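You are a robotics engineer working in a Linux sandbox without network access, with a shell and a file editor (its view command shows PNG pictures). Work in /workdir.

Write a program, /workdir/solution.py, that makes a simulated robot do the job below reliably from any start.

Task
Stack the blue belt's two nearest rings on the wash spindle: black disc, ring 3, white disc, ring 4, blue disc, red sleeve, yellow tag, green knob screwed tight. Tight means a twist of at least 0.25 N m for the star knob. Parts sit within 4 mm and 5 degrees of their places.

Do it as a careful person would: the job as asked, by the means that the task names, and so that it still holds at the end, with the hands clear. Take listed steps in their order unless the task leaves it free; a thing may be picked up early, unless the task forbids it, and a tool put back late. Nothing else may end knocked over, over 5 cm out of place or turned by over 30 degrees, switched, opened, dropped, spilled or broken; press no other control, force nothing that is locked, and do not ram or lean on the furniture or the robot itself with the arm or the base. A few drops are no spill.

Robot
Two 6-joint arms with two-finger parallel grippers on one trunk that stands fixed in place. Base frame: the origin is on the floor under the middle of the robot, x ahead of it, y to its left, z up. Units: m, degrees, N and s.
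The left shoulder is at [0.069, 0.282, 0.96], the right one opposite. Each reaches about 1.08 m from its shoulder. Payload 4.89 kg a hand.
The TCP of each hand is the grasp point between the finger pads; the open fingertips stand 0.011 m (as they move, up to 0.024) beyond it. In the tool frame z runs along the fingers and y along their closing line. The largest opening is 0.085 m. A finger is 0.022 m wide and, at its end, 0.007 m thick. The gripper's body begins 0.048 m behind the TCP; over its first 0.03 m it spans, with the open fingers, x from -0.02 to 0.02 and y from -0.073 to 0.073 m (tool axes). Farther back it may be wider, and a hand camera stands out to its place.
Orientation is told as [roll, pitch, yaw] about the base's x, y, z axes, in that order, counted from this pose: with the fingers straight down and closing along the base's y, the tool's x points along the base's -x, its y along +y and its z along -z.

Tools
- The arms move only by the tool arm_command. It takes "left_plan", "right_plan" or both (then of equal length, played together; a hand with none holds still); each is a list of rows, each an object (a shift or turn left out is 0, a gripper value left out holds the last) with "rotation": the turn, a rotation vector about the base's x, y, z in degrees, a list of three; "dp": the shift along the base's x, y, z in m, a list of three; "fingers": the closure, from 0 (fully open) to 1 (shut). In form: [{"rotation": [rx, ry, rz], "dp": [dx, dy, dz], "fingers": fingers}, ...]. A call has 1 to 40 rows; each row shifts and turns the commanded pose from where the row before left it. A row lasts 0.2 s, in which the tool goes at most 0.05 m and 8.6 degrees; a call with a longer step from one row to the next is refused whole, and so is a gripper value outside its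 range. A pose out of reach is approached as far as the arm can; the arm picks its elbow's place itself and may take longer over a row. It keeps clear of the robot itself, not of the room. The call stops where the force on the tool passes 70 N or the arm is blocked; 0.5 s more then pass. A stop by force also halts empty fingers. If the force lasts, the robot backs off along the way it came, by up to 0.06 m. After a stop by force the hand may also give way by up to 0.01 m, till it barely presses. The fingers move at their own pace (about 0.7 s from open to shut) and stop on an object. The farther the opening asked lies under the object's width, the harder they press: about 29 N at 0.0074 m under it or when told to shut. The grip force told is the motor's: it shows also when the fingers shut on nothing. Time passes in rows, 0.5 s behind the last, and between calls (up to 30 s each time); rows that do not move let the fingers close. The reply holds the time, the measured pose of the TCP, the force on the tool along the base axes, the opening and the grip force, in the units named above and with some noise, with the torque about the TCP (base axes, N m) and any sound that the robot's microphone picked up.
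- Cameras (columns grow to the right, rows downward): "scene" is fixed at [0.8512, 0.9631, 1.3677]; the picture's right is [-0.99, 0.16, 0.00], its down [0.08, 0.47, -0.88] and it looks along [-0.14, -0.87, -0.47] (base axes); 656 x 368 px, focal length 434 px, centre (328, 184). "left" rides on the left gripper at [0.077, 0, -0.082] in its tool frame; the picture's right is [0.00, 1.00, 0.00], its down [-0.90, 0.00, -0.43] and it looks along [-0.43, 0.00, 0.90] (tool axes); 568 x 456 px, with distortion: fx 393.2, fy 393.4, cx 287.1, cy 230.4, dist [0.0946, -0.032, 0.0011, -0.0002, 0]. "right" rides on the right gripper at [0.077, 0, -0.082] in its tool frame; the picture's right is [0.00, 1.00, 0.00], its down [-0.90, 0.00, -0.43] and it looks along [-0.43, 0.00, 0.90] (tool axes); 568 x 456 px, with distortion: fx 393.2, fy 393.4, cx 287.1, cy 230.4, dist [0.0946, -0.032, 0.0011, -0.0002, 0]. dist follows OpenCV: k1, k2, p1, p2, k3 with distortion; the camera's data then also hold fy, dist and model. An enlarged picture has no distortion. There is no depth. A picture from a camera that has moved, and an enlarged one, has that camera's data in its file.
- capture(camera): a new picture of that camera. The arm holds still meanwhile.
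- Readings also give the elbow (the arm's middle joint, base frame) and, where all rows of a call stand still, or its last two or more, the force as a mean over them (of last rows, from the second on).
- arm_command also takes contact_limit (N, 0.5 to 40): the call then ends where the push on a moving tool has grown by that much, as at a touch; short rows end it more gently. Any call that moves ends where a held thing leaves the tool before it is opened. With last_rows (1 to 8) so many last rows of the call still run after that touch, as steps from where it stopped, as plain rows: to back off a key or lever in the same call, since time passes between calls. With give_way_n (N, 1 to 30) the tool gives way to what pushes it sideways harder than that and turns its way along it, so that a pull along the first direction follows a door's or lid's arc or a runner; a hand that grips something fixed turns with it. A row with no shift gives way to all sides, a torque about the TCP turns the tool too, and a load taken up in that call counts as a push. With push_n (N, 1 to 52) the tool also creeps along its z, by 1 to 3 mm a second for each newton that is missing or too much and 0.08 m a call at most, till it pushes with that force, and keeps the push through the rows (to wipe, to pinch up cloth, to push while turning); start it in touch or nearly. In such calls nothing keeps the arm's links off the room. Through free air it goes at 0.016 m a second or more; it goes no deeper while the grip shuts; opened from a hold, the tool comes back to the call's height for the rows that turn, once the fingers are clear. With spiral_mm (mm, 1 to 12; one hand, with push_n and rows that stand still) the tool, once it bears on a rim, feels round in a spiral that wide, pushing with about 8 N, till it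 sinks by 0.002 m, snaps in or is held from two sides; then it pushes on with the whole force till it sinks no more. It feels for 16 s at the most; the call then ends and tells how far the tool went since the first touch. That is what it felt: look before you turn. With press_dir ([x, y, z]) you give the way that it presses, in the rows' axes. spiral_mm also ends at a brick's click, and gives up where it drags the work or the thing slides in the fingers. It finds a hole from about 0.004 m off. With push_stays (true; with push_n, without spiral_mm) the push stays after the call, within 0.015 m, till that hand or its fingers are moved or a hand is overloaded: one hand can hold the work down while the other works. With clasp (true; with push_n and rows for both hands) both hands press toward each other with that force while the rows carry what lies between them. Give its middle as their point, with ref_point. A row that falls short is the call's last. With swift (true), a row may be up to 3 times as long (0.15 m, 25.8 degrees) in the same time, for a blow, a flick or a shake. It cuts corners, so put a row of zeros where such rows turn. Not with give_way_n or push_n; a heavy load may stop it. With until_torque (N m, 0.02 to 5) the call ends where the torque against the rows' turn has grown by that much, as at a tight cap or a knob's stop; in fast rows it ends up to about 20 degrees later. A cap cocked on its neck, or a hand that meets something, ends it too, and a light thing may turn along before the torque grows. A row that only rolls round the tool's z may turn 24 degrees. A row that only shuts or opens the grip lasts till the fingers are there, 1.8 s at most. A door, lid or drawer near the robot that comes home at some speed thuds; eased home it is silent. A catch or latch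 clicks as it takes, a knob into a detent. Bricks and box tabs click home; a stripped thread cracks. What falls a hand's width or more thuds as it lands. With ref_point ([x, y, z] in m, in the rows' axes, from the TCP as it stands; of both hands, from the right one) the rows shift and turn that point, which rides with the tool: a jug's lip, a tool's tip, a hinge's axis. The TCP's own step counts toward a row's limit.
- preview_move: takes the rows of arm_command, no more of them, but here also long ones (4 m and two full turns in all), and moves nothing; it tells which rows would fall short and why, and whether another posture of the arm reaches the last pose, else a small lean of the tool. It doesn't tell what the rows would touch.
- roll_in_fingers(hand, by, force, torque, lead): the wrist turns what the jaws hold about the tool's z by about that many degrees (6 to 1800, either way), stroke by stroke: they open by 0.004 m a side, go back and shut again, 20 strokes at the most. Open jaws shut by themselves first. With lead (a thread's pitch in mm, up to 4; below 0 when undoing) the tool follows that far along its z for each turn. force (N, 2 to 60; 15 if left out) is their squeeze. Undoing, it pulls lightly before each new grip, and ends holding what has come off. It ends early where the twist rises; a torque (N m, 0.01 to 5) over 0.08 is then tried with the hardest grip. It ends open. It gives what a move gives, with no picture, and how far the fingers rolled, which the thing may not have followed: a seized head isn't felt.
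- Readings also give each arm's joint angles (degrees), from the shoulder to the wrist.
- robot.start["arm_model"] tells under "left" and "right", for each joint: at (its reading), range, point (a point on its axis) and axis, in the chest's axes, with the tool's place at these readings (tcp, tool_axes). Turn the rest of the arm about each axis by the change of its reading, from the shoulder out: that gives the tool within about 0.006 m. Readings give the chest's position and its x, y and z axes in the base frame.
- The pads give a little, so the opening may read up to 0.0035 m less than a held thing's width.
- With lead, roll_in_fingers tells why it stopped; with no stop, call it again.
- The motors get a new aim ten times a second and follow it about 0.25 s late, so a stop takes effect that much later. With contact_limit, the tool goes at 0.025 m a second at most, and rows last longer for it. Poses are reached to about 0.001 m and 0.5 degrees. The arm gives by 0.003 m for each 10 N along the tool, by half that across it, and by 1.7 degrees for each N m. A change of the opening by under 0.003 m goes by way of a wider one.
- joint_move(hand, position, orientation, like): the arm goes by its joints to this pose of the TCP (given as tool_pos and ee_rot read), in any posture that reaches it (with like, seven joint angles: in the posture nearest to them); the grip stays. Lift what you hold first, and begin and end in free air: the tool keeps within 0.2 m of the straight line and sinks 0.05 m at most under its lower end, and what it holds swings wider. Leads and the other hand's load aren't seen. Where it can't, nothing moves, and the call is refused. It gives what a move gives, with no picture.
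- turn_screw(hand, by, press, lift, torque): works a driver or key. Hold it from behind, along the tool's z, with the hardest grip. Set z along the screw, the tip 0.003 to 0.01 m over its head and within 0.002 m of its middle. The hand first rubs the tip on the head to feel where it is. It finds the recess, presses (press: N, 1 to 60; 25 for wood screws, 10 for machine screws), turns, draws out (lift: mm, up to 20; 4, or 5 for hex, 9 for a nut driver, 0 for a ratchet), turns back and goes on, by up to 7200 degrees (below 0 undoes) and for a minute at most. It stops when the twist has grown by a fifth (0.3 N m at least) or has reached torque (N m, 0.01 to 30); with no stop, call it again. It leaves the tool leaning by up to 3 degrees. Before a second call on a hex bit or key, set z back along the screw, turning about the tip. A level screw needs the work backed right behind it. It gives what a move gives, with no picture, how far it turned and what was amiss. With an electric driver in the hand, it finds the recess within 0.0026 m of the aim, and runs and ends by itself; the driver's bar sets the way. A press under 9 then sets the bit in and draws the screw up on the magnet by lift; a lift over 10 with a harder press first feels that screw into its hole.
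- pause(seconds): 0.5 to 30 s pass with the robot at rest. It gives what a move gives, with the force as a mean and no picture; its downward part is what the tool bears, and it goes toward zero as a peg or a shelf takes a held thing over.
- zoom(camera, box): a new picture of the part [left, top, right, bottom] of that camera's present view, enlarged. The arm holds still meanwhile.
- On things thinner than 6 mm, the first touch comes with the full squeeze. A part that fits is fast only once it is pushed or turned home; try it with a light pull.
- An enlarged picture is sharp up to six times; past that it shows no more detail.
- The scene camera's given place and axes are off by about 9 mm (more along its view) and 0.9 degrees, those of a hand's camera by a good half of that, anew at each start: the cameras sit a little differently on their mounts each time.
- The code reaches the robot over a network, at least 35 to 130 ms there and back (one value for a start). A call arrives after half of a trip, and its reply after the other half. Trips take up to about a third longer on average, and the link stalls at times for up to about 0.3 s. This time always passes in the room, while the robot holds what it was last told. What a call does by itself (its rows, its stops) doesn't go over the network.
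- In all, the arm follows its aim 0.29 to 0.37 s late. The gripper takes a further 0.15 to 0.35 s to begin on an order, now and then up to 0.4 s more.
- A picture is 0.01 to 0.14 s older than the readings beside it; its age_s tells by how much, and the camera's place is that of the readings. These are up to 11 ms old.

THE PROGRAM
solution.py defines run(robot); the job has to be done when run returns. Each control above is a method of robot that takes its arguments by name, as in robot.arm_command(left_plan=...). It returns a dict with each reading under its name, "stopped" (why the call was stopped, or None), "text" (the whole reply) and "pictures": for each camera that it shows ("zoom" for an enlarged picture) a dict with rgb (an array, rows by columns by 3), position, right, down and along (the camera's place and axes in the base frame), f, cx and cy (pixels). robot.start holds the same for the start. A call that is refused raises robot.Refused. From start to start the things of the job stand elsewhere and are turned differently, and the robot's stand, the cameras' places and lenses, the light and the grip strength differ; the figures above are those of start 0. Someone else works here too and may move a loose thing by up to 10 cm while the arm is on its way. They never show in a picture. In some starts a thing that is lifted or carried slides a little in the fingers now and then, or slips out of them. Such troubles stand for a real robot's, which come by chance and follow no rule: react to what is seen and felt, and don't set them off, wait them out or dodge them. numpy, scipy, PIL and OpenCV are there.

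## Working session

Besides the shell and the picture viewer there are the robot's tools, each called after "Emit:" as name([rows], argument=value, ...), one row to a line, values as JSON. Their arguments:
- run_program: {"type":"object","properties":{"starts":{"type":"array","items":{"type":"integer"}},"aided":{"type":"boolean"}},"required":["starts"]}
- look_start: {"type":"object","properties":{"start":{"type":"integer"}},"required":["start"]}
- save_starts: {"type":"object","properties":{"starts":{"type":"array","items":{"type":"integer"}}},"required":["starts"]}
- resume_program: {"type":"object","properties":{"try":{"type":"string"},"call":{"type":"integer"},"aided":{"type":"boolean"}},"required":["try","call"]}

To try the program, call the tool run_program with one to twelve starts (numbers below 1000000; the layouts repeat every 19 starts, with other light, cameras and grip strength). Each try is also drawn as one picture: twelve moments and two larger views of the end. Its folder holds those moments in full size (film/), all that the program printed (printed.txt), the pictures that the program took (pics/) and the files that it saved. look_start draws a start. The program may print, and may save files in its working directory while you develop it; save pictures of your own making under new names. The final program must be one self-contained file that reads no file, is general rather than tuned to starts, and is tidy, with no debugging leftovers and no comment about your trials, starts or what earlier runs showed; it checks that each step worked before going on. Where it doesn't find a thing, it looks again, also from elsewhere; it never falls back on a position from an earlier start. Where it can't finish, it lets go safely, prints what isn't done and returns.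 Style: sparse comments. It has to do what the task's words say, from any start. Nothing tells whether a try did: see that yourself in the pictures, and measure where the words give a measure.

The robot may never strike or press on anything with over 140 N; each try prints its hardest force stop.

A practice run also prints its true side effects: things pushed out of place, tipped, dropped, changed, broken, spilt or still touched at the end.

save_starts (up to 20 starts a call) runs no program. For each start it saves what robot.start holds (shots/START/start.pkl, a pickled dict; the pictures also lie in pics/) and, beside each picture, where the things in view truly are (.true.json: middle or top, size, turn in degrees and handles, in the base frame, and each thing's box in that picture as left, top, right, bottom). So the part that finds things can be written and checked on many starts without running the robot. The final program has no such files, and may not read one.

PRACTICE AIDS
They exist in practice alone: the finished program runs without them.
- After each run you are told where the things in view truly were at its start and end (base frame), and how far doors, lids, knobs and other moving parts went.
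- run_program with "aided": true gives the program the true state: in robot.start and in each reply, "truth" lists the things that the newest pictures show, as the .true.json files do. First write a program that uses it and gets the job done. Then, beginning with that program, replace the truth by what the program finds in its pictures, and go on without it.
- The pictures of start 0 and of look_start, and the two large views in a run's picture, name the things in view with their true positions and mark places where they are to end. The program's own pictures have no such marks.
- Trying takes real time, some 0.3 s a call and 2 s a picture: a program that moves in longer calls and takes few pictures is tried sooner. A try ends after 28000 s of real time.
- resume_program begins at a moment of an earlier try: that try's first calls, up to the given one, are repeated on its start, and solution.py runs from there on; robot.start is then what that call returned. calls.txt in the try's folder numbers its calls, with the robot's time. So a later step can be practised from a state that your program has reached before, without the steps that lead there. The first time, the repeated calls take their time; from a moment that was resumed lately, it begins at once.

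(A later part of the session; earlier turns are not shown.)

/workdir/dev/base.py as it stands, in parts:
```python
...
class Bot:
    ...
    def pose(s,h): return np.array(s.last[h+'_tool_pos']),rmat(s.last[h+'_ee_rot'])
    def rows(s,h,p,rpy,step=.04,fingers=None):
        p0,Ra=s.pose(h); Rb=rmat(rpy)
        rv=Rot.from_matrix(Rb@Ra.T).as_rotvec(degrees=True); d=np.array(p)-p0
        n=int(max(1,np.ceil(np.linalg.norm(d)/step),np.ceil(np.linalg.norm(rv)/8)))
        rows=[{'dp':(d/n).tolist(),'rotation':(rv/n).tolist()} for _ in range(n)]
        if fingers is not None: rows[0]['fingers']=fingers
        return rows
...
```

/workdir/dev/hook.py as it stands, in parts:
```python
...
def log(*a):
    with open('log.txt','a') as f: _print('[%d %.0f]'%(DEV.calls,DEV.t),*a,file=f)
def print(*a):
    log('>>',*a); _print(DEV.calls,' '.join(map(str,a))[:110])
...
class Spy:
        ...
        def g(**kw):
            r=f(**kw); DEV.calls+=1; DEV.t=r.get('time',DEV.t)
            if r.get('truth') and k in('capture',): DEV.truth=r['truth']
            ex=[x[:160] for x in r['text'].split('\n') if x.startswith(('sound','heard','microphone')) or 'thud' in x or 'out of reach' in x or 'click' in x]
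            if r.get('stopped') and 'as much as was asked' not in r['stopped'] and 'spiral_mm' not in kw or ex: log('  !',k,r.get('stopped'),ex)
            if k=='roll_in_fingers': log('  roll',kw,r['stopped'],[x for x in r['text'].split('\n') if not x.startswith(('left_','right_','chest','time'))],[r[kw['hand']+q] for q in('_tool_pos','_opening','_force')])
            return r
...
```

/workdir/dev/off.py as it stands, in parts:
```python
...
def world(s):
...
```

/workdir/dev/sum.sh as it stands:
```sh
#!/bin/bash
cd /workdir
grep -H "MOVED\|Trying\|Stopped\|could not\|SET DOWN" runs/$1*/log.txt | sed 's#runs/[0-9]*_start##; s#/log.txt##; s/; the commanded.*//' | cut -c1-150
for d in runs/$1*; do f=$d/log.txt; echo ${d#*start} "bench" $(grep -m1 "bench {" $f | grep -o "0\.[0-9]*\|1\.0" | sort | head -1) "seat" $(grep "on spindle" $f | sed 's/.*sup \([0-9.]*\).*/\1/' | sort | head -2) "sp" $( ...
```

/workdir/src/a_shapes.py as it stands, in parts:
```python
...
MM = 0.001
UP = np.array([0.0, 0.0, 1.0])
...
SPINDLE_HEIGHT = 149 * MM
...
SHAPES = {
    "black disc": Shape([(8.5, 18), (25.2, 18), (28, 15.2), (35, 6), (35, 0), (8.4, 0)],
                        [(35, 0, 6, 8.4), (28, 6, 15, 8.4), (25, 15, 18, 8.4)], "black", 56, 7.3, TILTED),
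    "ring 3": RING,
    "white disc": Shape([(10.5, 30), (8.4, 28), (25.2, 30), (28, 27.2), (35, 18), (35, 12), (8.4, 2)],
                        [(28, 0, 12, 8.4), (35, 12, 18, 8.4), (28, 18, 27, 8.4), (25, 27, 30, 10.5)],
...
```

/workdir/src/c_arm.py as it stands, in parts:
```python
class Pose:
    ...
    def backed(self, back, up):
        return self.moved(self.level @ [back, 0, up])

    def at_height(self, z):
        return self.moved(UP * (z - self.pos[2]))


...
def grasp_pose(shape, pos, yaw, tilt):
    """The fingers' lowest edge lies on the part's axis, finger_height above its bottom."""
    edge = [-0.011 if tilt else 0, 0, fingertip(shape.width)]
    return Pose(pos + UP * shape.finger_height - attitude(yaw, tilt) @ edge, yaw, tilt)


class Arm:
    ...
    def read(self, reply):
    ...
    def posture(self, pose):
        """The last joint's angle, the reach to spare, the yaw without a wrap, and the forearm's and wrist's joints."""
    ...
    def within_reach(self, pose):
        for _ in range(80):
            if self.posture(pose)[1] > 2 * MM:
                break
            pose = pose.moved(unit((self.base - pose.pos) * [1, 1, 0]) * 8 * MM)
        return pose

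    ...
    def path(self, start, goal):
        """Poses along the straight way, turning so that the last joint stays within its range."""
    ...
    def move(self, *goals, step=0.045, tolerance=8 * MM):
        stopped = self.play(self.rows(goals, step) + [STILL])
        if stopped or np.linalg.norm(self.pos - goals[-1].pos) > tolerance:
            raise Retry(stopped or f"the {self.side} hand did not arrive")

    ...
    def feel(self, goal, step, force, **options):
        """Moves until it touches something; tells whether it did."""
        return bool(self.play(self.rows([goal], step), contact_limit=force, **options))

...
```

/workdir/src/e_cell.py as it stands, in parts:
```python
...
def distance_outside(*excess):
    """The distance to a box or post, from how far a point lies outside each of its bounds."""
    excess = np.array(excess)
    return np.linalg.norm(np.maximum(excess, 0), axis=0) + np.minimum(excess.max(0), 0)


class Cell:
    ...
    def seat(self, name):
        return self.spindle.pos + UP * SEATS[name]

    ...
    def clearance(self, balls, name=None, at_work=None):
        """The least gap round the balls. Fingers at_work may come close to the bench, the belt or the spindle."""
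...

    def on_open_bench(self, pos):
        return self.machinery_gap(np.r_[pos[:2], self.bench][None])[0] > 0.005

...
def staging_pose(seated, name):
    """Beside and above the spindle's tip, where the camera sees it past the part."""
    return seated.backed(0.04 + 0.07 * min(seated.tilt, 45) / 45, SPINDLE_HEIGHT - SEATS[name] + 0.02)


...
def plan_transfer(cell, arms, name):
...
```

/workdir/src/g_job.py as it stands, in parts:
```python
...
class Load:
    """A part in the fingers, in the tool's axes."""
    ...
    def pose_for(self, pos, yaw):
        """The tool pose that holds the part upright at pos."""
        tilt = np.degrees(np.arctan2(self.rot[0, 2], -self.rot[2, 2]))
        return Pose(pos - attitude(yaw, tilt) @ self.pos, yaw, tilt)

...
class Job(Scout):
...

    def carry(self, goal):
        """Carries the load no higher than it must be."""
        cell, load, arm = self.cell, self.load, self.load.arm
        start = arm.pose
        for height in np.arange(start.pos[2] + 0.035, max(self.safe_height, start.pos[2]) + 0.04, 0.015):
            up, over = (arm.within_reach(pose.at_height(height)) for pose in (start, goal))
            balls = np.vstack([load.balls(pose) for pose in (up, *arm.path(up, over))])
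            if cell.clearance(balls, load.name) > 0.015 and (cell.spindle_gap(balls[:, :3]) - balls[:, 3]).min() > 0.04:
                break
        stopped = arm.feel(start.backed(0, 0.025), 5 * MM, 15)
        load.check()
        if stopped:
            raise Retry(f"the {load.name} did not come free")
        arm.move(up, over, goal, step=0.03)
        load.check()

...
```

Emit:
run_program(starts=[119,122,123,124,125,126,127,128,129,130,131,132], aided=true)

```text
start 119: the program ran to its end; ended at 879 s after 312 calls; force stops 0; side effects: none; picture: runs/021_start119/film.png
truly, at the start (base frame, m): wash spindle middle [0.654, -0.13, 0.874], turned 141.0 degrees; black disc middle [0.572, 0.27, 0.809], turned 152.0 degrees; white disc middle [0.586, 0.067, 0.815], turned 83.0 degrees; blue disc middle [0.69, 0.181, 0.816], turned -71.0 degrees; red sleeve middle [0.55, 0.368, 0.81], turned 86.0 degrees; yellow lot tag middle [0.542, 0.174, 0.805], turned -109.0 degrees; steel ring middle [0.829, -0.273, 0.893], turned 12.0 degrees; steel ring middle [0.945, -0.26, 0.893], turned -65.0 degrees; star knob middle [0.693, 0.372, 0.811], turned -46.0 degrees; steel ring middle [0.809, 0.293, 0.818], turned -90.0 degrees; bench scale tare button middle [0.774, 0.415, 0.819], slid to -0.0 (shut 0.0, open 0.002); parts tray middle [0.855, 0.2, 0.809], turned -90.0 degrees; steel ring middle [0.902, 0.293, 0.818], turned -39.0 degrees; steel ring middle [0.902, 0.2, 0.818], turned -22.0 degrees; bench scale middle [0.86, 0.47, 0.809], turned -90.0 degrees
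truly, at the end (base frame, m): wash spindle middle [0.654, -0.13, 0.874], turned 141.0 degrees; white disc middle [0.655, -0.131, 0.855], turned 68.0 degrees; blue disc middle [0.654, -0.131, 0.888], turned -96.0 degrees; red sleeve middle [0.654, -0.13, 0.914], turned 47.0 degrees; yellow lot tag middle [0.654, -0.131, 0.929], turned -133.0 degrees; steel ring middle [0.654, -0.131, 0.839], turned 27.0 degrees; steel ring middle [0.654, -0.131, 0.871], turned -55.0 degrees; star knob middle [0.654, -0.13, 0.945], turned -121.0 degrees
truly, parts that move: bench scale tare button slides from 0 (shut) to 2 (open) mm: -0 at the start, -0 to -0 on the way, -0 at the end; gauge block drawer slides from 0 (shut) to 360 (open) mm: 0 at the start, 0 to 0 on the way, 0 at the end
60 Trying again: the black disc is not where it was.
312 All parts are stacked and the knob is tight.

start 122: the program ran to its end; ended at 796 s after 294 calls; force stops 0; side effects: none; picture: runs/021_start122/film.png
truly, at the start (base frame, m): wash spindle middle [0.678, -0.097, 0.874], turned 76.0 degrees; black disc middle [0.51, -0.017, 0.809], turned -85.0 degrees; white disc middle [0.585, 0.103, 0.815], turned -80.0 degrees; blue disc middle [0.557, 0.225, 0.816], turned -74.0 degrees; red sleeve middle [0.602, 0.381, 0.81], turned 13.0 degrees; yellow lot tag middle [0.467, 0.301, 0.805], turned -177.0 degrees; steel ring middle [0.807, -0.26, 0.893], turned -20.0 degrees; steel ring middle [0.913, -0.262, 0.893], turned -65.0 degrees; star knob middle [0.643, 0.279, 0.811], turned 116.0 degrees; steel ring middle [0.759, 0.293, 0.818], turned -90.0 degrees; bench scale tare button middle [0.724, 0.415, 0.819], slid to -0.0 (shut 0.0, open 0.002); parts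 tray middle [0.805, 0.2, 0.809], turned -90.0 degrees; steel ring middle [0.852, 0.293, 0.818], turned -39.0 degrees
truly, at the end (base frame, m): wash spindle middle [0.678, -0.097, 0.874], turned 76.0 degrees; white disc middle [0.678, -0.097, 0.855], turned -95.0 degrees; blue disc middle [0.678, -0.097, 0.888], turned -99.0 degrees; red sleeve middle [0.678, -0.097, 0.914], turned -23.0 degrees; yellow lot tag middle [0.677, -0.097, 0.929], turned 159.0 degrees; steel ring middle [0.678, -0.097, 0.839], turned -5.0 degrees; steel ring middle [0.678, -0.097, 0.871], turned -50.0 degrees; star knob middle [0.678, -0.097, 0.945], turned 53.0 degrees
truly, parts that move: bench scale tare button slides from 0 (shut) to 2 (open) mm: -0 at the start, -0 to -0 on the way, -0 at the end; gauge block drawer slides from 0 (shut) to 360 (open) mm: 0 at the start, 0 to 0 on the way, 0 at the end; demagnetiser pulse button slides from 0 (shut) to 4 (open) mm: -0 at the start, -0 to -0 on the way, -0 at the end; demagnetiser switch turns from 0 (shut) to 60 (open) degrees: 0 at the start, 0 to 0 on the way, 0 at the end
294 All parts are stacked and the knob is tight.

start 123: the program ran to its end; ended at 822 s after 286 calls; force stops 0; side effects: none; picture: runs/021_start123/film.png
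truly, at the start (base frame, m): wash spindle middle [0.574, -0.105, 0.874], turned 20.0 degrees; black disc middle [0.451, 0.155, 0.809], turned -97.0 degrees; white disc middle [0.544, 0.03, 0.815], turned -17.0 degrees; blue disc middle [0.588, 0.325, 0.816], turned -96.0 degrees; red sleeve middle [0.542, 0.424, 0.81], turned 49.0 degrees; yellow lot tag middle [0.609, 0.185, 0.805], turned 8.0 degrees; steel ring middle [0.768, -0.216, 0.893], turned -22.0 degrees; steel ring middle [0.915, -0.187, 0.893], turned 150.0 degrees; star knob middle [0.465, 0.325, 0.811], turned 28.0 degrees; steel ring middle [0.709, 0.343, 0.818], turned -90.0 degrees; bench scale tare button middle [0.674, 0.465, 0.819], slid to -0.0 (shut 0.0, open 0.002); steel ring middle [0.802, 0.343, 0.818], turned -39.0 degrees; parts tray middle [0.755, 0.25, 0.809], turned -90.0 degrees; steel ring middle [0.802, 0.25, 0.818], turned -22.0 degrees; demagnetiser pulse button middle [0.918, 0.318, 0.856], slid to -0.0 (shut 0.0, open 0.004); bench scale middle [0.76, 0.52, 0.809], turned -90.0 degrees
truly, at the end (base frame, m): wash spindle middle [0.574, -0.105, 0.874], turned 20.0 degrees; black disc middle [0.574, -0.105, 0.829], turned -107.0 degrees; white disc middle [0.574, -0.105, 0.855], turned -27.0 degrees; blue disc middle [0.575, -0.105, 0.888], turned -141.0 degrees; red sleeve middle [0.574, -0.106, 0.914], turned -10.0 degrees; yellow lot tag middle [0.575, -0.105, 0.929], turned -32.0 degrees; steel ring middle [0.574, -0.104, 0.839], turned -12.0 degrees; steel ring middle [0.575, -0.105, 0.871], turned 160.0 degrees; star knob middle [0.574, -0.105, 0.945], turned -60.0 degrees
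truly, parts that move: bench scale tare button slides from 0 (shut) to 2 (open) mm: -0 at the start, -0 to -0 on the way, -0 at the end; demagnetiser pulse button slides from 0 (shut) to 4 (open) mm: -0 at the start, -0 to -0 on the way, -0 at the end; gauge block drawer slides from 0 (shut) to 360 (open) mm: 0 at the start, 0 to 0 on the way, 0 at the end; ramp roller turns from 0 (shut) to 360 (open) degrees: 0 at the start, 0 to 0 on the way, 0 at the end; gauge platen slides from 0 (shut) to 55 (open) mm: -0 at the start, -0 to -0 on the way, -0 at the end
286 All parts are stacked and the knob is tight.

start 124: the program ran to its end; ended at 898 s after 302 calls; force stops 0; side effects: none; picture: runs/021_start124/film.png
truly, at the start (base frame, m): wash spindle middle [0.663, -0.411, 0.874], turned 102.0 degrees; black disc middle [0.737, -0.085, 0.809], turned -1.0 degrees; white disc middle [0.609, 0.202, 0.815], turned -18.0 degrees; blue disc middle [0.709, 0.126, 0.816], turned -90.0 degrees; red sleeve middle [0.524, 0.174, 0.81], turned -141.0 degrees; yellow lot tag middle [0.577, 0.061, 0.805], turned 16.0 degrees; steel ring middle [0.84, -0.305, 0.893], turned -15.0 degrees; steel ring middle [0.987, -0.286, 0.893], turned -145.0 degrees; star knob middle [0.559, -0.11, 0.811], turned 35.0 degrees; steel ring middle [0.809, 0.243, 0.818], turned -90.0 degrees; parts tray middle [0.855, 0.15, 0.809], turned -90.0 degrees; bench scale tare button middle [0.774, 0.365, 0.819], slid to -0.0 (shut 0.0, open 0.002); steel ring middle [0.902, 0.15, 0.818], turned -22.0 degrees
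truly, at the end (base frame, m): wash spindle middle [0.71, -0.35, 0.874], turned 101.0 degrees; black disc middle [0.71, -0.35, 0.829], turned -26.0 degrees; white disc middle [0.711, -0.35, 0.855], turned -68.0 degrees; blue disc middle [0.711, -0.35, 0.888], turned -126.0 degrees; red sleeve middle [0.71, -0.35, 0.914], turned 165.0 degrees; yellow lot tag middle [0.71, -0.349, 0.929], turned -10.0 degrees; steel ring middle [0.711, -0.35, 0.839], turned -30.0 degrees; steel ring middle [0.71, -0.349, 0.871], turned -160.0 degrees; star knob middle [0.71, -0.35, 0.945], turned -19.0 degrees
truly, parts that move: bench scale tare button slides from 0 (shut) to 2 (open) mm: -0 at the start, -0 to -0 on the way, -0 at the end; gauge block drawer slides from 0 (shut) to 360 (open) mm: 0 at the start, 0 to 0 on the way, 0 at the end; demagnetiser pulse button slides from 0 (shut) to 4 (open) mm: -0 at the start, -0 to -0 on the way, -0 at the end
302 All parts are stacked and the knob is tight.

start 125: the program ran to its end; ended at 743 s after 273 calls; force stops 0; side effects: none; picture: runs/021_start125/film.png
truly, at the start (base frame, m): wash spindle middle [0.578, -0.097, 0.874], turned -93.0 degrees; black disc middle [0.507, 0.095, 0.809], turned 145.0 degrees; white disc middle [0.625, 0.077, 0.815], turned 130.0 degrees; blue disc middle [0.481, 0.362, 0.816], turned 180.0 degrees; red sleeve middle [0.618, 0.308, 0.81], turned -163.0 degrees; yellow lot tag middle [0.631, 0.429, 0.805], turned -141.0 degrees; steel ring middle [0.796, -0.21, 0.893], turned -23.0 degrees; steel ring middle [0.917, -0.216, 0.893], turned -65.0 degrees; star knob middle [0.502, 0.269, 0.811], turned -54.0 degrees; steel ring middle [0.759, 0.343, 0.818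], turned -90.0 degrees; bench scale tare button middle [0.724, 0.465, 0.819], slid to -0.0 (shut 0.0, open 0.002); parts tray middle [0.805, 0.25, 0.809], turned -90.0 degrees; steel ring middle [0.852, 0.343, 0.818], turned -39.0 degrees
truly, at the end (base frame, m): wash spindle middle [0.578, -0.097, 0.874], turned -93.0 degrees; black disc middle [0.578, -0.096, 0.829], turned 124.0 degrees; white disc middle [0.578, -0.097, 0.855], turned 115.0 degrees; blue disc middle [0.578, -0.096, 0.888], turned 135.0 degrees; red sleeve middle [0.578, -0.096, 0.914], turned 157.0 degrees; yellow lot tag middle [0.579, -0.097, 0.929], turned 164.0 degrees; steel ring middle [0.578, -0.096, 0.839], turned 7.0 degrees; steel ring middle [0.577, -0.097, 0.871], turned -54.0 degrees; star knob middle [0.578, -0.097, 0.945], turned -124.0 degrees
truly, parts that move: bench scale tare button slides from 0 (shut) to 2 (open) mm: -0 at the start, -0 to -0 on the way, -0 at the end; gauge block drawer slides from 0 (shut) to 360 (open) mm: 0 at the start, 0 to 0 on the way, 0 at the end; gauge platen slides from 0 (shut) to 55 (open) mm: -0 at the start, -0 to -0 on the way, -0 at the end; demagnetiser pulse button slides from 0 (shut) to 4 (open) mm: -0 at the start, -0 to -0 on the way, -0 at the end
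273 All parts are stacked and the knob is tight.

start 126: the program ran to its end; ended at 832 s after 305 calls; force stops 0; side effects: none; picture: runs/021_start126/film.png
truly, at the start (base frame, m): wash spindle middle [0.633, -0.136, 0.874], turned -131.0 degrees; black disc middle [0.51, 0.035, 0.809], turned -102.0 degrees; white disc middle [0.6, 0.152, 0.815], turned -108.0 degrees; blue disc middle [0.501, 0.345, 0.816], turned -82.0 degrees; red sleeve middle [0.609, 0.064, 0.81], turned 8.0 degrees; yellow lot tag middle [0.477, 0.132, 0.805], turned 31.0 degrees; steel ring middle [0.823, -0.308, 0.893], turned -21.0 degrees; steel ring middle [1.014, -0.31, 0.893], turned -159.0 degrees; star knob middle [0.612, -0.003, 0.811], turned -149.0 degrees; steel ring middle [0.759, 0.243, 0.818], turned -90.0 degrees; bench scale tare button middle [0.724, 0.365, 0.819], slid to -0.0 (shut 0.0, open 0.002); parts tray middle [0.805, 0.15, 0.809], turned -90.0 degrees; steel ring middle [0.852, 0.15, 0.818], turned -22.0 degrees; steel ring middle [0.852, 0.243, 0.818], turned -39.0 degrees
truly, at the end (base frame, m): wash spindle middle [0.633, -0.136, 0.874], turned -131.0 degrees; white disc middle [0.633, -0.136, 0.855], turned -133.0 degrees; blue disc middle [0.632, -0.136, 0.888], turned -132.0 degrees; red sleeve middle [0.632, -0.136, 0.914], turned -8.0 degrees; yellow lot tag middle [0.632, -0.136, 0.929], turned 5.0 degrees; steel ring middle [0.633, -0.136, 0.839], turned -6.0 degrees; steel ring middle [0.633, -0.136, 0.871], turned -149.0 degrees; star knob middle [0.633, -0.136, 0.945], turned 176.0 degrees
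truly, parts that move: bench scale tare button slides from 0 (shut) to 2 (open) mm: -0 at the start, -0 to -0 on the way, -0 at the end; gauge block drawer slides from 0 (shut) to 360 (open) mm: 0 at the start, 0 to 0 on the way, 0 at the end; demagnetiser pulse button slides from 0 (shut) to 4 (open) mm: -0 at the start, -0 to -0 on the way, -0 at the end; demagnetiser switch turns from 0 (shut) to 60 (open) degrees: 0 at the start, 0 to 0 on the way, 0 at the end
179 Trying again: the blue disc left the fingers.
305 All parts are stacked and the knob is tight.

start 127: the program ran to its end; ended at 758 s after 276 calls; force stops 0; side effects: none; picture: runs/021_start127/film.png
truly, at the start (base frame, m): wash spindle middle [0.534, -0.158, 0.874], turned 56.0 degrees; black disc middle [0.436, 0.043, 0.809], turned 42.0 degrees; white disc middle [0.55, 0.037, 0.815], turned -36.0 degrees; blue disc middle [0.605, 0.195, 0.816], turned -99.0 degrees; red sleeve middle [0.528, 0.215, 0.81], turned 176.0 degrees; yellow lot tag middle [0.453, 0.226, 0.805], turned -66.0 degrees; steel ring middle [0.759, -0.299, 0.893], turned 10.0 degrees; steel ring middle [0.882, -0.31, 0.893], turned 112.0 degrees; star knob middle [0.462, 0.334, 0.811], turned 40.0 degrees; steel ring middle [0.709, 0.243, 0.818], turned -90.0 degrees; bench scale tare button middle [0.674, 0.365, 0.819], slid to -0.0 (shut 0.0, open 0.002); parts tray middle [0.755, 0.15, 0.809], turned -90.0 degrees; steel ring middle [0.802, 0.15, 0.818], turned -22.0 degrees; steel ring middle [0.802, 0.243, 0.818], turned -39.0 degrees; bench scale middle [0.76, 0.42, 0.809], turned -90.0 degrees
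truly, at the end (base frame, m): wash spindle middle [0.534, -0.158, 0.874], turned 56.0 degrees; black disc middle [0.534, -0.158, 0.829], turned 22.0 degrees; white disc middle [0.535, -0.158, 0.855], turned -51.0 degrees; blue disc middle [0.534, -0.158, 0.888], turned -145.0 degrees; red sleeve middle [0.535, -0.158, 0.914], turned 141.0 degrees; yellow lot tag middle [0.534, -0.158, 0.929], turned -109.0 degrees; steel ring middle [0.534, -0.158, 0.839], turned 30.0 degrees; steel ring middle [0.534, -0.157, 0.871], turned 123.0 degrees; star knob middle [0.534, -0.158, 0.945], turned -36.0 degrees
truly, parts that move: bench scale tare button slides from 0 (shut) to 2 (open) mm: -0 at the start, -0 to -0 on the way, -0 at the end; gauge block drawer slides from 0 (shut) to 360 (open) mm: 0 at the start, 0 to 0 on the way, 0 at the end; demagnetiser pulse button slides from 0 (shut) to 4 (open) mm: -0 at the start, -0 to -0 on the way, -0 at the end; ramp roller turns from 0 (shut) to 360 (open) degrees: 0 at the start, 0 to 0 on the way, 0 at the end; ramp roller turns from 0 (shut) to 360 (open) degrees: 0 at the start, 0 to 0 on the way, 0 at the end; ramp roller turns from 0 (shut) to 360 (open) degrees: 0 at the start, 0 to 0 on the way, 0 at the end; ramp roller turns from 0 (shut) to 360 (open) degrees: 0 at the start, 0 to 0 on the way, 0 at the end; ramp roller turns from 0 (shut) to 360 (open) degrees: 0 at the start, 0 to 0 on the way, 0 at the end
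276 All parts are stacked and the knob is tight.

start 128: the program ran to its end; ended at 829 s after 292 calls; force stops 0; side effects: none; picture: runs/021_start128/film.png
truly, at the start (base frame, m): wash spindle middle [0.557, 0.015, 0.874], turned -96.0 degrees; black disc middle [0.465, 0.174, 0.809], turned 155.0 degrees; white disc middle [0.58, 0.189, 0.815], turned 91.0 degrees; blue disc middle [0.455, 0.522, 0.816], turned 94.0 degrees; red sleeve middle [0.478, 0.324, 0.81], turned -176.0 degrees; yellow lot tag middle [0.539, 0.467, 0.805], turned -93.0 degrees; steel ring middle [0.74, -0.162, 0.893], turned -20.0 degrees; steel ring middle [0.845, -0.16, 0.893], turned -65.0 degrees; star knob middle [0.602, 0.301, 0.811], turned -124.0 degrees; steel ring middle [0.709, 0.393, 0.818], turned -90.0 degrees; parts tray middle [0.755, 0.3, 0.809], turned -90.0 degrees; steel ring middle [0.802, 0.3, 0.818], turned -22.0 degrees; steel ring middle [0.802, 0.393, 0.818], turned -39.0 degrees; bench scale middle [0.76, 0.57, 0.809], turned -90.0 degrees
truly, at the end (base frame, m): wash spindle middle [0.557, 0.015, 0.874], turned -95.0 degrees; black disc middle [0.557, 0.015, 0.829], turned 134.0 degrees; white disc middle [0.557, 0.015, 0.855], turned 74.0 degrees; blue disc middle [0.556, 0.015, 0.888], turned 24.0 degrees; red sleeve middle [0.556, 0.015, 0.914], turned 145.0 degrees; yellow lot tag middle [0.556, 0.016, 0.929], turned -149.0 degrees; steel ring middle [0.558, 0.015, 0.839], turned 10.0 degrees; steel ring middle [0.557, 0.014, 0.871], turned -60.0 degrees; star knob middle [0.557, 0.015, 0.945], turned 176.0 degrees
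truly, parts that move: bench scale tare button slides from 0 (shut) to 2 (open) mm: -0 at the start, -0 to -0 on the way, -0 at the end; gauge block drawer slides from 0 (shut) to 360 (open) mm: 0 at the start, 0 to 0 on the way, 0 at the end; demagnetiser pulse button slides from 0 (shut) to 4 (open) mm: -0 at the start, -0 to -0 on the way, -0 at the end; demagnetiser switch turns from 0 (shut) to 60 (open) degrees: 0 at the start, 0 to 0 on the way, 0 at the end; ramp roller turns from 0 (shut) to 360 (open) degrees: 0 at the start, 0 to 0 on the way, 0 at the end; ramp roller turns from 0 (shut) to 360 (open) degrees: 0 at the start, 0 to 0 on the way, 0 at the end
292 All parts are stacked and the knob is tight.

start 129: the program ran to its end; ended at 791 s after 286 calls; force stops 0; side effects: none; picture: runs/021_start129/film.png
truly, at the start (base frame, m): wash spindle middle [0.591, -0.189, 0.874], turned -108.0 degrees; black disc middle [0.48, -0.035, 0.809], turned 103.0 degrees; white disc middle [0.639, -0.031, 0.815], turned -12.0 degrees; blue disc middle [0.628, 0.154, 0.816], turned -100.0 degrees; red sleeve middle [0.633, 0.362, 0.81], turned -15.0 degrees; yellow lot tag middle [0.496, 0.094, 0.805], turned 167.0 degrees; steel ring middle [0.789, -0.265, 0.893], turned -22.0 degrees; steel ring middle [0.895, -0.26, 0.893], turned -65.0 degrees; star knob middle [0.602, 0.267, 0.811], turned -22.0 degrees; steel ring middle [0.759, 0.293, 0.818], turned -90.0 degrees; bench scale tare button middle [0.724, 0.415, 0.819], slid to -0.0 (shut 0.0, open 0.002); parts tray middle [0.805, 0.2, 0.809], turned -90.0 degrees; gauge block drawer middle [0.603, 0.38, 0.687], slid to 0.0 (shut 0.0, open 0.36); steel ring middle [0.852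, 0.293, 0.818], turned -39.0 degrees
truly, at the end (base frame, m): wash spindle middle [0.591, -0.189, 0.874], turned -108.0 degrees; black disc middle [0.591, -0.19, 0.829], turned 83.0 degrees; white disc middle [0.592, -0.189, 0.855], turned -22.0 degrees; blue disc middle [0.591, -0.19, 0.888], turned -126.0 degrees; red sleeve middle [0.592, -0.189, 0.914], turned -66.0 degrees; yellow lot tag middle [0.591, -0.189, 0.929], turned 138.0 degrees; steel ring middle [0.591, -0.189, 0.839], turned 8.0 degrees; steel ring middle [0.591, -0.189, 0.871], turned -50.0 degrees; star knob middle [0.591, -0.189, 0.945], turned -101.0 degrees
truly, parts that move: bench scale tare button slides from 0 (shut) to 2 (open) mm: -0 at the start, -0 to -0 on the way, -0 at the end; gauge block drawer slides from 0 (shut) to 360 (open) mm: 0 at the start, 0 to 0 on the way, 0 at the end; gauge platen slides from 0 (shut) to 55 (open) mm: -0 at the start, -0 to -0 on the way, -0 at the end; demagnetiser pulse button slides from 0 (shut) to 4 (open) mm: -0 at the start, -0 to -0 on the way, -0 at the end
286 All parts are stacked and the knob is tight.

start 130: the program ran to its end; ended at 821 s after 278 calls; force stops 0; side effects: none; picture: runs/021_start130/film.png
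truly, at the start (base frame, m): wash spindle middle [0.738, -0.094, 0.874], turned -1.0 degrees; black disc middle [0.584, 0.159, 0.809], turned 84.0 degrees; white disc middle [0.697, 0.061, 0.815], turned -19.0 degrees; blue disc middle [0.73, 0.189, 0.816], turned -113.0 degrees; red sleeve middle [0.685, 0.386, 0.81], turned 115.0 degrees; yellow lot tag middle [0.573, 0.303, 0.805], turned -61.0 degrees; steel ring middle [0.92, -0.258, 0.893], turned -21.0 degrees; steel ring middle [1.044, -0.256, 0.893], turned -152.0 degrees; star knob middle [0.659, 0.31, 0.811], turned -137.0 degrees; bench scale tare button middle [0.824, 0.415, 0.819], slid to -0.0 (shut 0.0, open 0.002); steel ring middle [0.859, 0.293, 0.818], turned -90.0 degrees; gauge block drawer middle [0.703, 0.38, 0.687], slid to 0.0 (shut 0.0, open 0.36); bench scale middle [0.91, 0.47, 0.809], turned -90.0 degrees; steel ring middle [0.952, 0.293, 0.818], turned -39.0 degrees; parts tray middle [0.905, 0.2, 0.809], turned -90.0 degrees
truly, at the end (base frame, m): wash spindle middle [0.738, -0.094, 0.874], turned -1.0 degrees; white disc middle [0.739, -0.094, 0.855], turned -30.0 degrees; blue disc middle [0.738, -0.094, 0.888], turned -132.0 degrees; red sleeve middle [0.739, -0.094, 0.914], turned 75.0 degrees; yellow lot tag middle [0.738, -0.094, 0.929], turned -87.0 degrees; steel ring middle [0.739, -0.094, 0.839], turned -6.0 degrees; steel ring middle [0.739, -0.094, 0.871], turned -142.0 degrees; star knob middle [0.738, -0.094, 0.945], turned 160.0 degrees
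truly, parts that move: bench scale tare button slides from 0 (shut) to 2 (open) mm: -0 at the start, -0 to -0 on the way, -0 at the end; gauge block drawer slides from 0 (shut) to 360 (open) mm: 0 at the start, 0 to 0 on the way, 0 at the end; height gauge zero button slides from 0 (shut) to 4 (open) mm: -0 at the start, -0 to -0 on the way, -0 at the end; gauge platen slides from 0 (shut) to 55 (open) mm: -0 at the start, -0 to -0 on the way, -0 at the end
278 All parts are stacked and the knob is tight.

start 131: the program ran to its end; ended at 844 s after 308 calls; force stops 0; side effects: none; picture: runs/021_start131/film.png
truly, at the start (base frame, m): wash spindle middle [0.74, -0.242, 0.874], turned 32.0 degrees; black disc middle [0.651, -0.106, 0.809], turned -112.0 degrees; white disc middle [0.79, -0.089, 0.815], turned 110.0 degrees; blue disc middle [0.684, 0.148, 0.816], turned -60.0 degrees; red sleeve middle [0.814, 0.125, 0.81], turned 126.0 degrees; yellow lot tag middle [0.68, 0.299, 0.805], turned -106.0 degrees; steel ring middle [0.961, -0.339, 0.893], turned 2.0 degrees; steel ring middle [1.11, -0.384, 0.893], turned 5.0 degrees; star knob middle [0.798, 0.302, 0.811], turned -169.0 degrees
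truly, at the end (base frame, m): wash spindle middle [0.74, -0.242, 0.874], turned 32.0 degrees; black disc middle [0.74, -0.242, 0.829], turned -118.0 degrees; white disc middle [0.739, -0.241, 0.855], turned 96.0 degrees; blue disc middle [0.74, -0.242, 0.888], turned -90.0 degrees; red sleeve middle [0.739, -0.242, 0.914], turned 61.0 degrees; yellow lot tag middle [0.74, -0.242, 0.929], turned -146.0 degrees; steel ring middle [0.74, -0.242, 0.839], turned 8.0 degrees; steel ring middle [0.74, -0.241, 0.871], turned 50.0 degrees; star knob middle [0.74, -0.242, 0.945], turned 117.0 degrees
truly, parts that move: bench scale tare button slides from 0 (shut) to 2 (open) mm: -0 at the start, -0 to -0 on the way, -0 at the end; gauge block drawer slides from 0 (shut) to 360 (open) mm: 0 at the start, 0 to 0 on the way, 0 at the end; demagnetiser pulse button slides from 0 (shut) to 4 (open) mm: -0 at the start, -0 to -0 on the way, -0 at the end; height gauge zero button slides from 0 (shut) to 4 (open) mm: -0 at the start, -0 to -0 on the way, -0 at the end; ramp roller turns from 0 (shut) to 360 (open) degrees: 0 at the start, 0 to 0 on the way, 0 at the end; ramp roller turns from 0 (shut) to 360 (open) degrees: 0 at the start, 0 to 0 on the way, 0 at the end; ramp roller turns from 0 (shut) to 360 (open) degrees: 0 at the start, 0 to 0 on the way, 0 at the end; ramp roller turns from 0 (shut) to 360 (open) degrees: 0 at the start, 0 to 0 on the way, 0 at the end
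308 All parts are stacked and the knob is tight.

start 132: the program ran to its end; ended at 847 s after 302 calls; force stops 0; side effects: none; picture: runs/021_start132/film.png
truly, at the start (base frame, m): wash spindle middle [0.803, -0.171, 0.874], turned 142.0 degrees; black disc middle [0.621, -0.096, 0.809], turned 29.0 degrees; white disc middle [0.697, 0.016, 0.815], turned 53.0 degrees; blue disc middle [0.67, 0.161, 0.816], turned -119.0 degrees; red sleeve middle [0.543, 0.159, 0.81], turned 141.0 degrees; yellow lot tag middle [0.552, 0.092, 0.805], turned 94.0 degrees; steel ring middle [0.826, -0.336, 0.893], turned -41.0 degrees; steel ring middle [1.026, -0.328, 0.893], turned -57.0 degrees; star knob middle [0.637, 0.307, 0.811], turned 113.0 degrees; steel ring middle [0.809, 0.243, 0.818], turned -90.0 degrees; bench scale tare button middle [0.774, 0.365, 0.819], slid to -0.0 (shut 0.0, open 0.002); parts tray middle [0.855, 0.15, 0.809], turned -90.0 degrees; steel ring middle [0.902, 0.243, 0.818], turned -39.0 degrees; steel ring middle [0.902, 0.15, 0.818], turned -22.0 degrees
truly, at the end (base frame, m): wash spindle middle [0.803, -0.171, 0.874], turned 142.0 degrees; black disc middle [0.803, -0.171, 0.829], turned 19.0 degrees; white disc middle [0.803, -0.171, 0.855], turned 38.0 degrees; blue disc middle [0.803, -0.171, 0.888], turned -144.0 degrees; red sleeve middle [0.803, -0.171, 0.914], turned 117.0 degrees; yellow lot tag middle [0.803, -0.171, 0.929], turned 88.0 degrees; steel ring middle [0.803, -0.17, 0.839], turned -11.0 degrees; steel ring middle [0.803, -0.171, 0.871], turned -28.0 degrees; star knob middle [0.803, -0.171, 0.945], turned 39.0 degrees
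truly, parts that move: bench scale tare button slides from 0 (shut) to 2 (open) mm: -0 at the start, -0 to -0 on the way, -0 at the end; gauge block drawer slides from 0 (shut) to 360 (open) mm: 0 at the start, 0 to 0 on the way, 0 at the end; demagnetiser pulse button slides from 0 (shut) to 4 (open) mm: -0 at the start, -0 to -0 on the way, -0 at the end; height gauge zero button slides from 0 (shut) to 4 (open) mm: -0 at the start, -0 to -0 on the way, -0 at the end; gauge platen slides from 0 (shut) to 55 (open) mm: -0 at the start, -0 to -0 on the way, -0 at the end; demagnetiser switch turns from 0 (shut) to 60 (open) degrees: 0 at the start, 0 to 0 on the way, 0 at the end
302 All parts are stacked and the knob is tight.
```

```bash
cd /workdir; cp -r src dev/src_021; sed -i "s/sed -n '2p;4p;6p'/sed -n '4p;8p;12p'/" dev/sum.sh; dev/sum.sh 021; python3 - <<'E'
import glob,re,numpy as np
for b in('020','021'):
    for key in('took True','  spindle '):
        E=np.array([eval(re.search(r'err (\[.*?\])',l)[1]) for f in glob.glob(f'runs/{b}*/log.txt') for l in open(f) if key in l and 'err [' in l and 'on spindle' not in l])
        print(b,key,len(E),E.mean(0).round(2),E.std(0).round(2),abs(E).max(0))
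E
grep -h "bench {\| cal " runs/021_start124/log.txt runs/021_start119/log.txt | cut -c1-170; grep "  roll" runs/021_start124/log.txt | cut -c1-520
```

```text
119:[60 158] >> Trying again: the black disc is not where it was.
119:[70 184]   MOVED {'black disc': ([28.3, 66.6, -0.0], 'err [-0.3, 0.4, -1.0] tilt 0')}
126:[179 406] >> Trying again: the blue disc left the fingers.
126:[189 429]   MOVED {'blue disc': ([5.8, 2.1, 0.0], 'err [-0.2, -1.1, -0.9] tilt 0')}
131:[259 564] SET DOWN [ 0.712 -0.047  0.8  ]
132:[255 562] SET DOWN [0.636 0.005 0.799]
119 bench 0.65 seat 0.74 0.76 sp 0.55 0.60 load 0.47 0.49 spirals 4 nudge [-0.1, 1.9] F [0.7, -1.7, -0.8] lim 3 cal 35/0.19 26/0.16 rolls 3
122 bench 0.7 seat 0.71 0.75 sp 0.52 0.59 load 0.56 0.69 spirals 2 nudge [-0.5, -0.6] F [-0.2, 0.5, -1.3] lim 3 cal 34/0.10 20/0.08 rolls 3
123 bench 0.64 seat 0.69 0.76 sp 0.55 0.58 load 0.60 0.66 spirals 4 nudge [-0.3, -1.4] F [0.7, 0.7, 0.1] lim 3 cal 30/0.12 32/0.19 rolls 3
124 bench 0.66 seat 0.75 0.76 sp 0.53 0.62 load 0.55 0.71 spirals 3 nudge [-0.1, -0.5] F [0.9, -0.1, -1.0] lim 3 cal 28/0.11 12/0.03 24/0.09 rolls 3
125 bench 0.68 seat 0.72 0.72 sp 0.50 0.52 load 0.54 0.74 spirals 1 nudge [0.8, -0.2] F [0.2, 0.7, 0.0] lim 3 cal 31/0.11 24/0.09 rolls 3
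126 bench 0.73 seat 0.75 0.76 sp 0.50 0.57 load 0.55 0.57 spirals 4 nudge [-0.8, 1.0] F [0.4, -0.8, -0.9] lim 3 cal 28/0.12 40/0.14 rolls 3
127 bench 0.76 seat 0.66 0.71 sp 0.46 0.55 load 0.72 0.77 spirals 1 nudge [0.5, -0.2] F [-0.6, 0.5, -0.5] lim 3 cal 31/0.07 27/0.11 rolls 3
128 bench 0.69 seat 0.75 0.75 sp 0.52 0.52 load 0.59 0.69 spirals 5 nudge [0.4, 1.8] F [-0.2, 0.1, -0.5] lim 3 cal 30/0.10 25/0.12 rolls 3
129 bench 0.65 seat 0.68 0.76 sp 0.64 0.66 load 0.69 0.74 spirals 3 nudge [0.4, 0.0] F [-0.2, 0.2, -0.3] lim 3 cal 31/0.10 30/0.09 rolls 3
130 bench 0.72 seat 0.77 0.77 sp 0.60 0.60 load 0.53 0.55 spirals 4 nudge [-0.2, 1.0] F [-0.2, -0.4, -0.3] lim 3 cal 35/0.14 24/0.17 rolls 3
131 bench 0.64 seat 0.72 0.75 sp 0.58 0.59 load 0.72 0.78 spirals 2 nudge [-0.5, 1.2] F [-0.3, -0.1, -0.7] lim 3 cal 26/0.13 21/0.14 rolls 3
132 bench 0.62 seat 0.74 0.76 sp 0.57 0.61 load 0.76 0.76 spirals 1 nudge [-1.1, -0.0] F [-0.2, -1.1, -0.1] lim 3 cal 29/0.14 31/0.05 rolls 3
020 took True 103 [ 0.05  0.01 -0.72] [0.54 0.52 0.27] [1.4 1.2 1.5]
020   spindle  96 [ 0.26 -0.12 -0.21] [0.66 0.53 0.25] [1.8 1.5 0.7]
021 took True 99 [-0.06 -0.11 -0.83] [0.54 0.49 0.21] [1.1 1.2 1.3]
021   spindle  96 [ 0.09 -0.15 -0.31] [0.65 0.53 0.2 ] [1.7 1.5 0.6]
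[15 44] bench {'white disc': 0.71, 'blue disc': 0.77, 'red sleeve': 0.66, 'yellow tag': 0.94, 'green knob': 0.85, 'spindle': 0.74, 'black disc': 0.66}
[32 79] cal left 28 res 0.08 [0.6, -0.2, -3.2, 12.6, 4.0, 5.4] bench 0.8001
[32 79] cal left 28 res 0.11 [0.7, -0.4, -3.4, 11.6, 3.7, 5.5] bench 0.8002
[32 79] cal left 28 res 0.13 [0.6, -0.4, -3.3, 11.6, 3.8, 5.5] bench 0.8002
[32 79] cal left 28 res 0.11 [0.8, -0.3, -3.3, 11.8, 3.4, 5.5] bench 0.8002
[49 118] cal right 12 res 0.05 [-2.3, -6.2, 0.2, -1.6, 5.9, 7.1] bench 0.7988
[49 118] cal right 12 res 0.02 [-2.4, -6.3, 0.1, -1.8, 5.9, 6.8] bench 0.7989
[49 118] cal right 12 res 0.03 [-2.4, -6.3, 0.1, -1.8, 5.9, 6.8] bench 0.7989
[49 118] cal right 12 res 0.03 [-2.3, -6.3, 0.2, -1.8, 5.7, 6.8] bench 0.7989
[59 159] bench {'white disc': 0.67, 'blue disc': 0.77, 'red sleeve': 0.64, 'yellow tag': 0.96, 'green knob': 0.85, 'black disc': 0.67, 'spindle': 0.8}
[75 190] cal right 24 res 0.10 [-2.3, -6.3, 0.5, -2.2, 5.4, 8.7] bench 0.7991
[75 190] cal right 24 res 0.09 [-2.4, -6.4, 0.3, -2.2, 5.7, 8.7] bench 0.7991
[75 190] cal right 24 res 0.10 [-2.4, -6.4, 0.3, -2.2, 5.7, 8.6] bench 0.7991
[75 190] cal right 24 res 0.09 [-2.4, -6.4, 0.3, -2.2, 5.6, 8.6] bench 0.7991
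[15 48] bench {'black disc': 0.82, 'white disc': 0.74, 'blue disc': 0.82, 'red sleeve': 0.79, 'yellow tag': 0.92, 'green knob': 0.79, 'spindle': 0.65}
[32 84] cal left 35 res 0.18 [-6.9, -1.4, 8.5, -8.2, 7.3, 5.8] bench 0.7998
[32 84] cal left 35 res 0.19 [-6.9, -1.5, 8.4, -8.2, 7.1, 5.5] bench 0.7999
[32 84] cal left 35 res 0.20 [-6.9, -1.5, 8.5, -8.2, 7.1, 5.6] bench 0.7999
[32 84] cal left 35 res 0.19 [-6.9, -1.5, 8.5, -8.3, 7.1, 5.5] bench 0.7999
[49 124] cal right 16 res 0.11 [1.2, -4.4, -18.3, -11.6, -4.7, 5.3] bench 0.7991
[49 124] cal right 26 res 0.14 [-0.4, -4.8, -19.1, -12.3, -0.8, 7.8] bench 0.7991
[49 124] cal right 26 res 0.16 [-0.9, -5.1, -19.2, -13.0, 0.2, 8.7] bench 0.7991
[49 124] cal right 26 res 0.16 [-1.0, -5.2, -19.0, -13.2, 0.5, 8.8] bench 0.7990
[286 756]   roll {'hand': 'right', 'by': 1440, 'force': 15, 'torque': 0.4, 'lead': 1.5} None ['fingers rolled: 900.0', 'strokes: 6'] [[0.7104, -0.3495, 0.9663], 0.0577, [0.4, -0.4, -1.0]]
[289 826]   roll {'hand': 'right', 'by': 1440, 'force': 15, 'torque': 0.4, 'lead': 1.5} None ['fingers rolled: 900.0', 'strokes: 6'] [[0.7105, -0.3496, 0.9638], 0.0577, [0.7, 0.2, 0.1]]
[292 877]   roll {'hand': 'right', 'by': 1440, 'force': 15, 'torque': 0.4, 'lead': 1.5} the twist at the wrist rose to the torque asked for ['fingers rolled: 361.0', 'strokes: 5', 'stopped: the twist at the wrist rose to the torque asked for'] [[0.7102, -0.3495, 0.9617], 0.0577, [-0.7, 0.4, 0.2]]
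```

```bash
cd /workdir; grep -n "slant" src/*.py; python3 - <<'E'
p='src/g_job.py'; s=open(p).read()
old=s[s.index('    def carry(self, goal):'):s.index("        stopped = arm.feel(start.backed(0, 0.025), 5 * MM, 15)")]
new='''    def route(self, goal):
        """The way to goal, rising no higher and no sooner than it must."""
        load, arm = self.load, self.load.arm
        poses = [arm.pose, *arm.path(arm.pose, goal)]
        route, height = [], arm.pos[2] + 0.035
        for stretch in zip(poses, poses[1:] + [goal]):
            while True:
                here, ahead = (arm.within_reach(pose.at_height(height)) for pose in stretch)
                balls = np.vstack([load.balls(here), load.balls(ahead)])
                if height > self.safe_height + 0.02 or self.cell.leaves_room(balls, load.name):
                    break
                height += 0.01
            route.append(here)
        return route + [goal]

    def carry(self, goal):
        load, arm, route = self.load, self.load.arm, self.route(goal)
'''
s=s.replace(old,new).replace("stopped = arm.feel(start.backed(0, 0.025), 5 * MM, 15)","stopped = arm.feel(arm.pose.backed(0, 0.025), 5 * MM, 15)").replace("arm.move(up, over, goal, step=0.03)","arm.move(*route, step=0.03)")
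open(p,'w').write(s)
p='src/e_cell.py'; s=open(p).read()
s=s.replace('''    def on_open_bench(self, pos):''','''    def leaves_room(self, balls, name):
        """Whether a load may pass here, even if someone has just shifted the spindle."""
        x, y, z = (balls[:, :3] - self.spindle.pos).T
        berth = distance_outside(np.hypot(x, y) - 0.11, z - SPINDLE_HEIGHT) - balls[:, 3]
        return min(berth.min(), self.clearance(balls, name)) > 0.015

    def on_open_bench(self, pos):''')
open(p,'w').write(s)
E
cat > dev/t32.py <<'E'
exec(open('/workdir/dev/off.py').read())
for s in map(int,sys.argv[1:]):
    arms,c=world(s); j=Job.__new__(Job); j.cell=c; j.arms=arms
    for n in SHAPES:
      while 1:
        p=plan_transfer(c,arms,n); a=p.arm; g=grasp_pose(SHAPES[n],c.parts[n].pos,p.take_yaw,p.tilt); a.pos,a.rot,a.pose=g.pos,g.rot,g
        j.load=L=Load(a,n,c.parts[n]); t=time.time()
        goal=staging_pose(L.pose_for(c.seat(n),p.set_yaw),n) if p.relay is None else L.pose_for(p.relay+.035*UP,p.set_yaw)
        R=j.route(goal); t=time.time()-t
        dense=[q for u,v in zip(R,R[1:]) for q in (Pose(u.pos+k*(v.pos-u.pos),u.yaw+k*((v.yaw-u.yaw+180)%360-180),u.tilt) for k in(0,.25,.5,.75))]
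        print(s,n,'%.1fs'%t,[int(((q.pos+q.rot@L.pos)[2]-.8)*1e3) for q in R],'gap %.0f'%(1e3*min(c.clearance(L.balls(q),n) for q in dense)),'rows',len(a.rows(R,.03)),'roll %.0f'%max(abs(a.posture(q)[0]) for q in dense))
        if p.relay is None: break
        c.parts[n].pos=p.relay
      del c.parts[n]; c.stacked+=(n,)
E
python3 dev/t32.py 5 17 18
```

```text
src/a_shapes.py:59:def slant(axis):
src/d_reading.py:43:    """How well the strokes of the digit, in any likely size and slant, match the ink."""
5 black disc 0.0s [35, 35, 45, 55, 55, 55, 55, 55, 165, 165, 165, 169] gap 24 rows 27 roll 91
5 ring 3 0.0s [125, 155, 165, 165, 165, 165, 165, 165, 169] gap 30 rows 17 roll 141
5 white disc 0.0s [35, 35, 165, 165, 165, 165, 168] gap 35 rows 15 roll 132
5 ring 4 0.0s [114, 114, 114, 145, 165, 165, 165, 165, 165, 165, 169] gap 35 rows 21 roll 132
5 blue disc 0.0s [35, 35, 35, 35, 35, 155, 165, 165, 165, 169] gap 25 rows 19 roll 154
5 red sleeve 0.0s [65, 65, 75, 75, 75, 75, 75, 105, 125, 155, 165, 165, 165, 165, 165, 165, 165, 168] gap 43 rows 37 roll 130
5 yellow tag 0.0s [35, 35, 35, 35, 35, 35, 165, 165, 165, 169] gap 35 rows 18 roll 48
5 green knob 0.0s [35, 35, 35, 35, 35, 35, 35, 35, 75, 165, 165, 165, 165, 165, 165, 165, 169] gap 17 rows 37 roll 28
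17 black disc 0.0s [165, 165, 165, 165, 165, 165, 169] gap 72 rows 16 roll 142
17 ring 3 0.0s [114, 114, 165, 165, 165, 165, 165, 165, 169] gap 19 rows 17 roll 83
17 white disc 0.0s [165, 165, 165, 165, 165, 165, 165, 165, 165, 168] gap 20 rows 27 roll 49
17 ring 4 0.0s [114, 114, 114, 114, 114, 135, 165, 165, 165, 165, 165, 165, 169] gap 35 rows 25 roll 153
17 blue disc 0.0s [35, 35, 35, 35, 35, 35, 35, 165, 165, 165, 169] gap 35 rows 27 roll 106
17 red sleeve 0.0s [35, 35, 35, 35, 35, 35, 35, 165, 165, 165, 168] gap 20 rows 27 roll 155
17 yellow tag 0.0s [35, 35, 35, 35, 35, 35, 35, 35, 35, 35, 165, 165, 165, 169] gap 35 rows 33 roll 141
17 green knob 0.0s [35, 35, 35, 35, 35, 35, 35, 35] gap 30 rows 15 roll 16
17 green knob 0.0s [35, 35, 35, 35, 85, 165, 165, 165, 165, 165, 165, 169] gap 23 rows 24 roll 151
18 black disc 0.0s [35, 35, 165, 165, 165, 165, 169] gap 35 rows 15 roll 151
18 ring 3 0.0s [165, 165, 165, 165, 165, 165, 165, 169] gap 53 rows 10 roll 128
18 white disc 0.0s [35, 35, 155, 165, 165, 165, 165, 168] gap 19 rows 16 roll 146
18 ring 4 0.0s [114, 114, 135, 165, 165, 165, 165, 165, 169] gap 35 rows 17 roll 120
18 blue disc 0.0s [35, 45, 55, 55, 55, 55, 145, 165, 165, 165, 169] gap 19 rows 25 roll 104
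18 red sleeve 0.0s [35, 35, 35, 35, 35, 35, 55, 55, 165, 165, 165, 168] gap 21 rows 27 roll 118
18 yellow tag 0.0s [35, 35, 35, 95, 135, 155, 165, 165, 165, 165, 165, 165, 165, 169] gap 35 rows 29 roll 90
18 green knob 0.0s [35, 35, 35, 35, 35, 35, 35, 35, 35, 35, 55, 55, 35] gap 35 rows 25 roll 153
18 green knob 0.0s [125, 165, 165, 165, 165, 165, 165, 165, 169] gap 23 rows 17 roll 153
```

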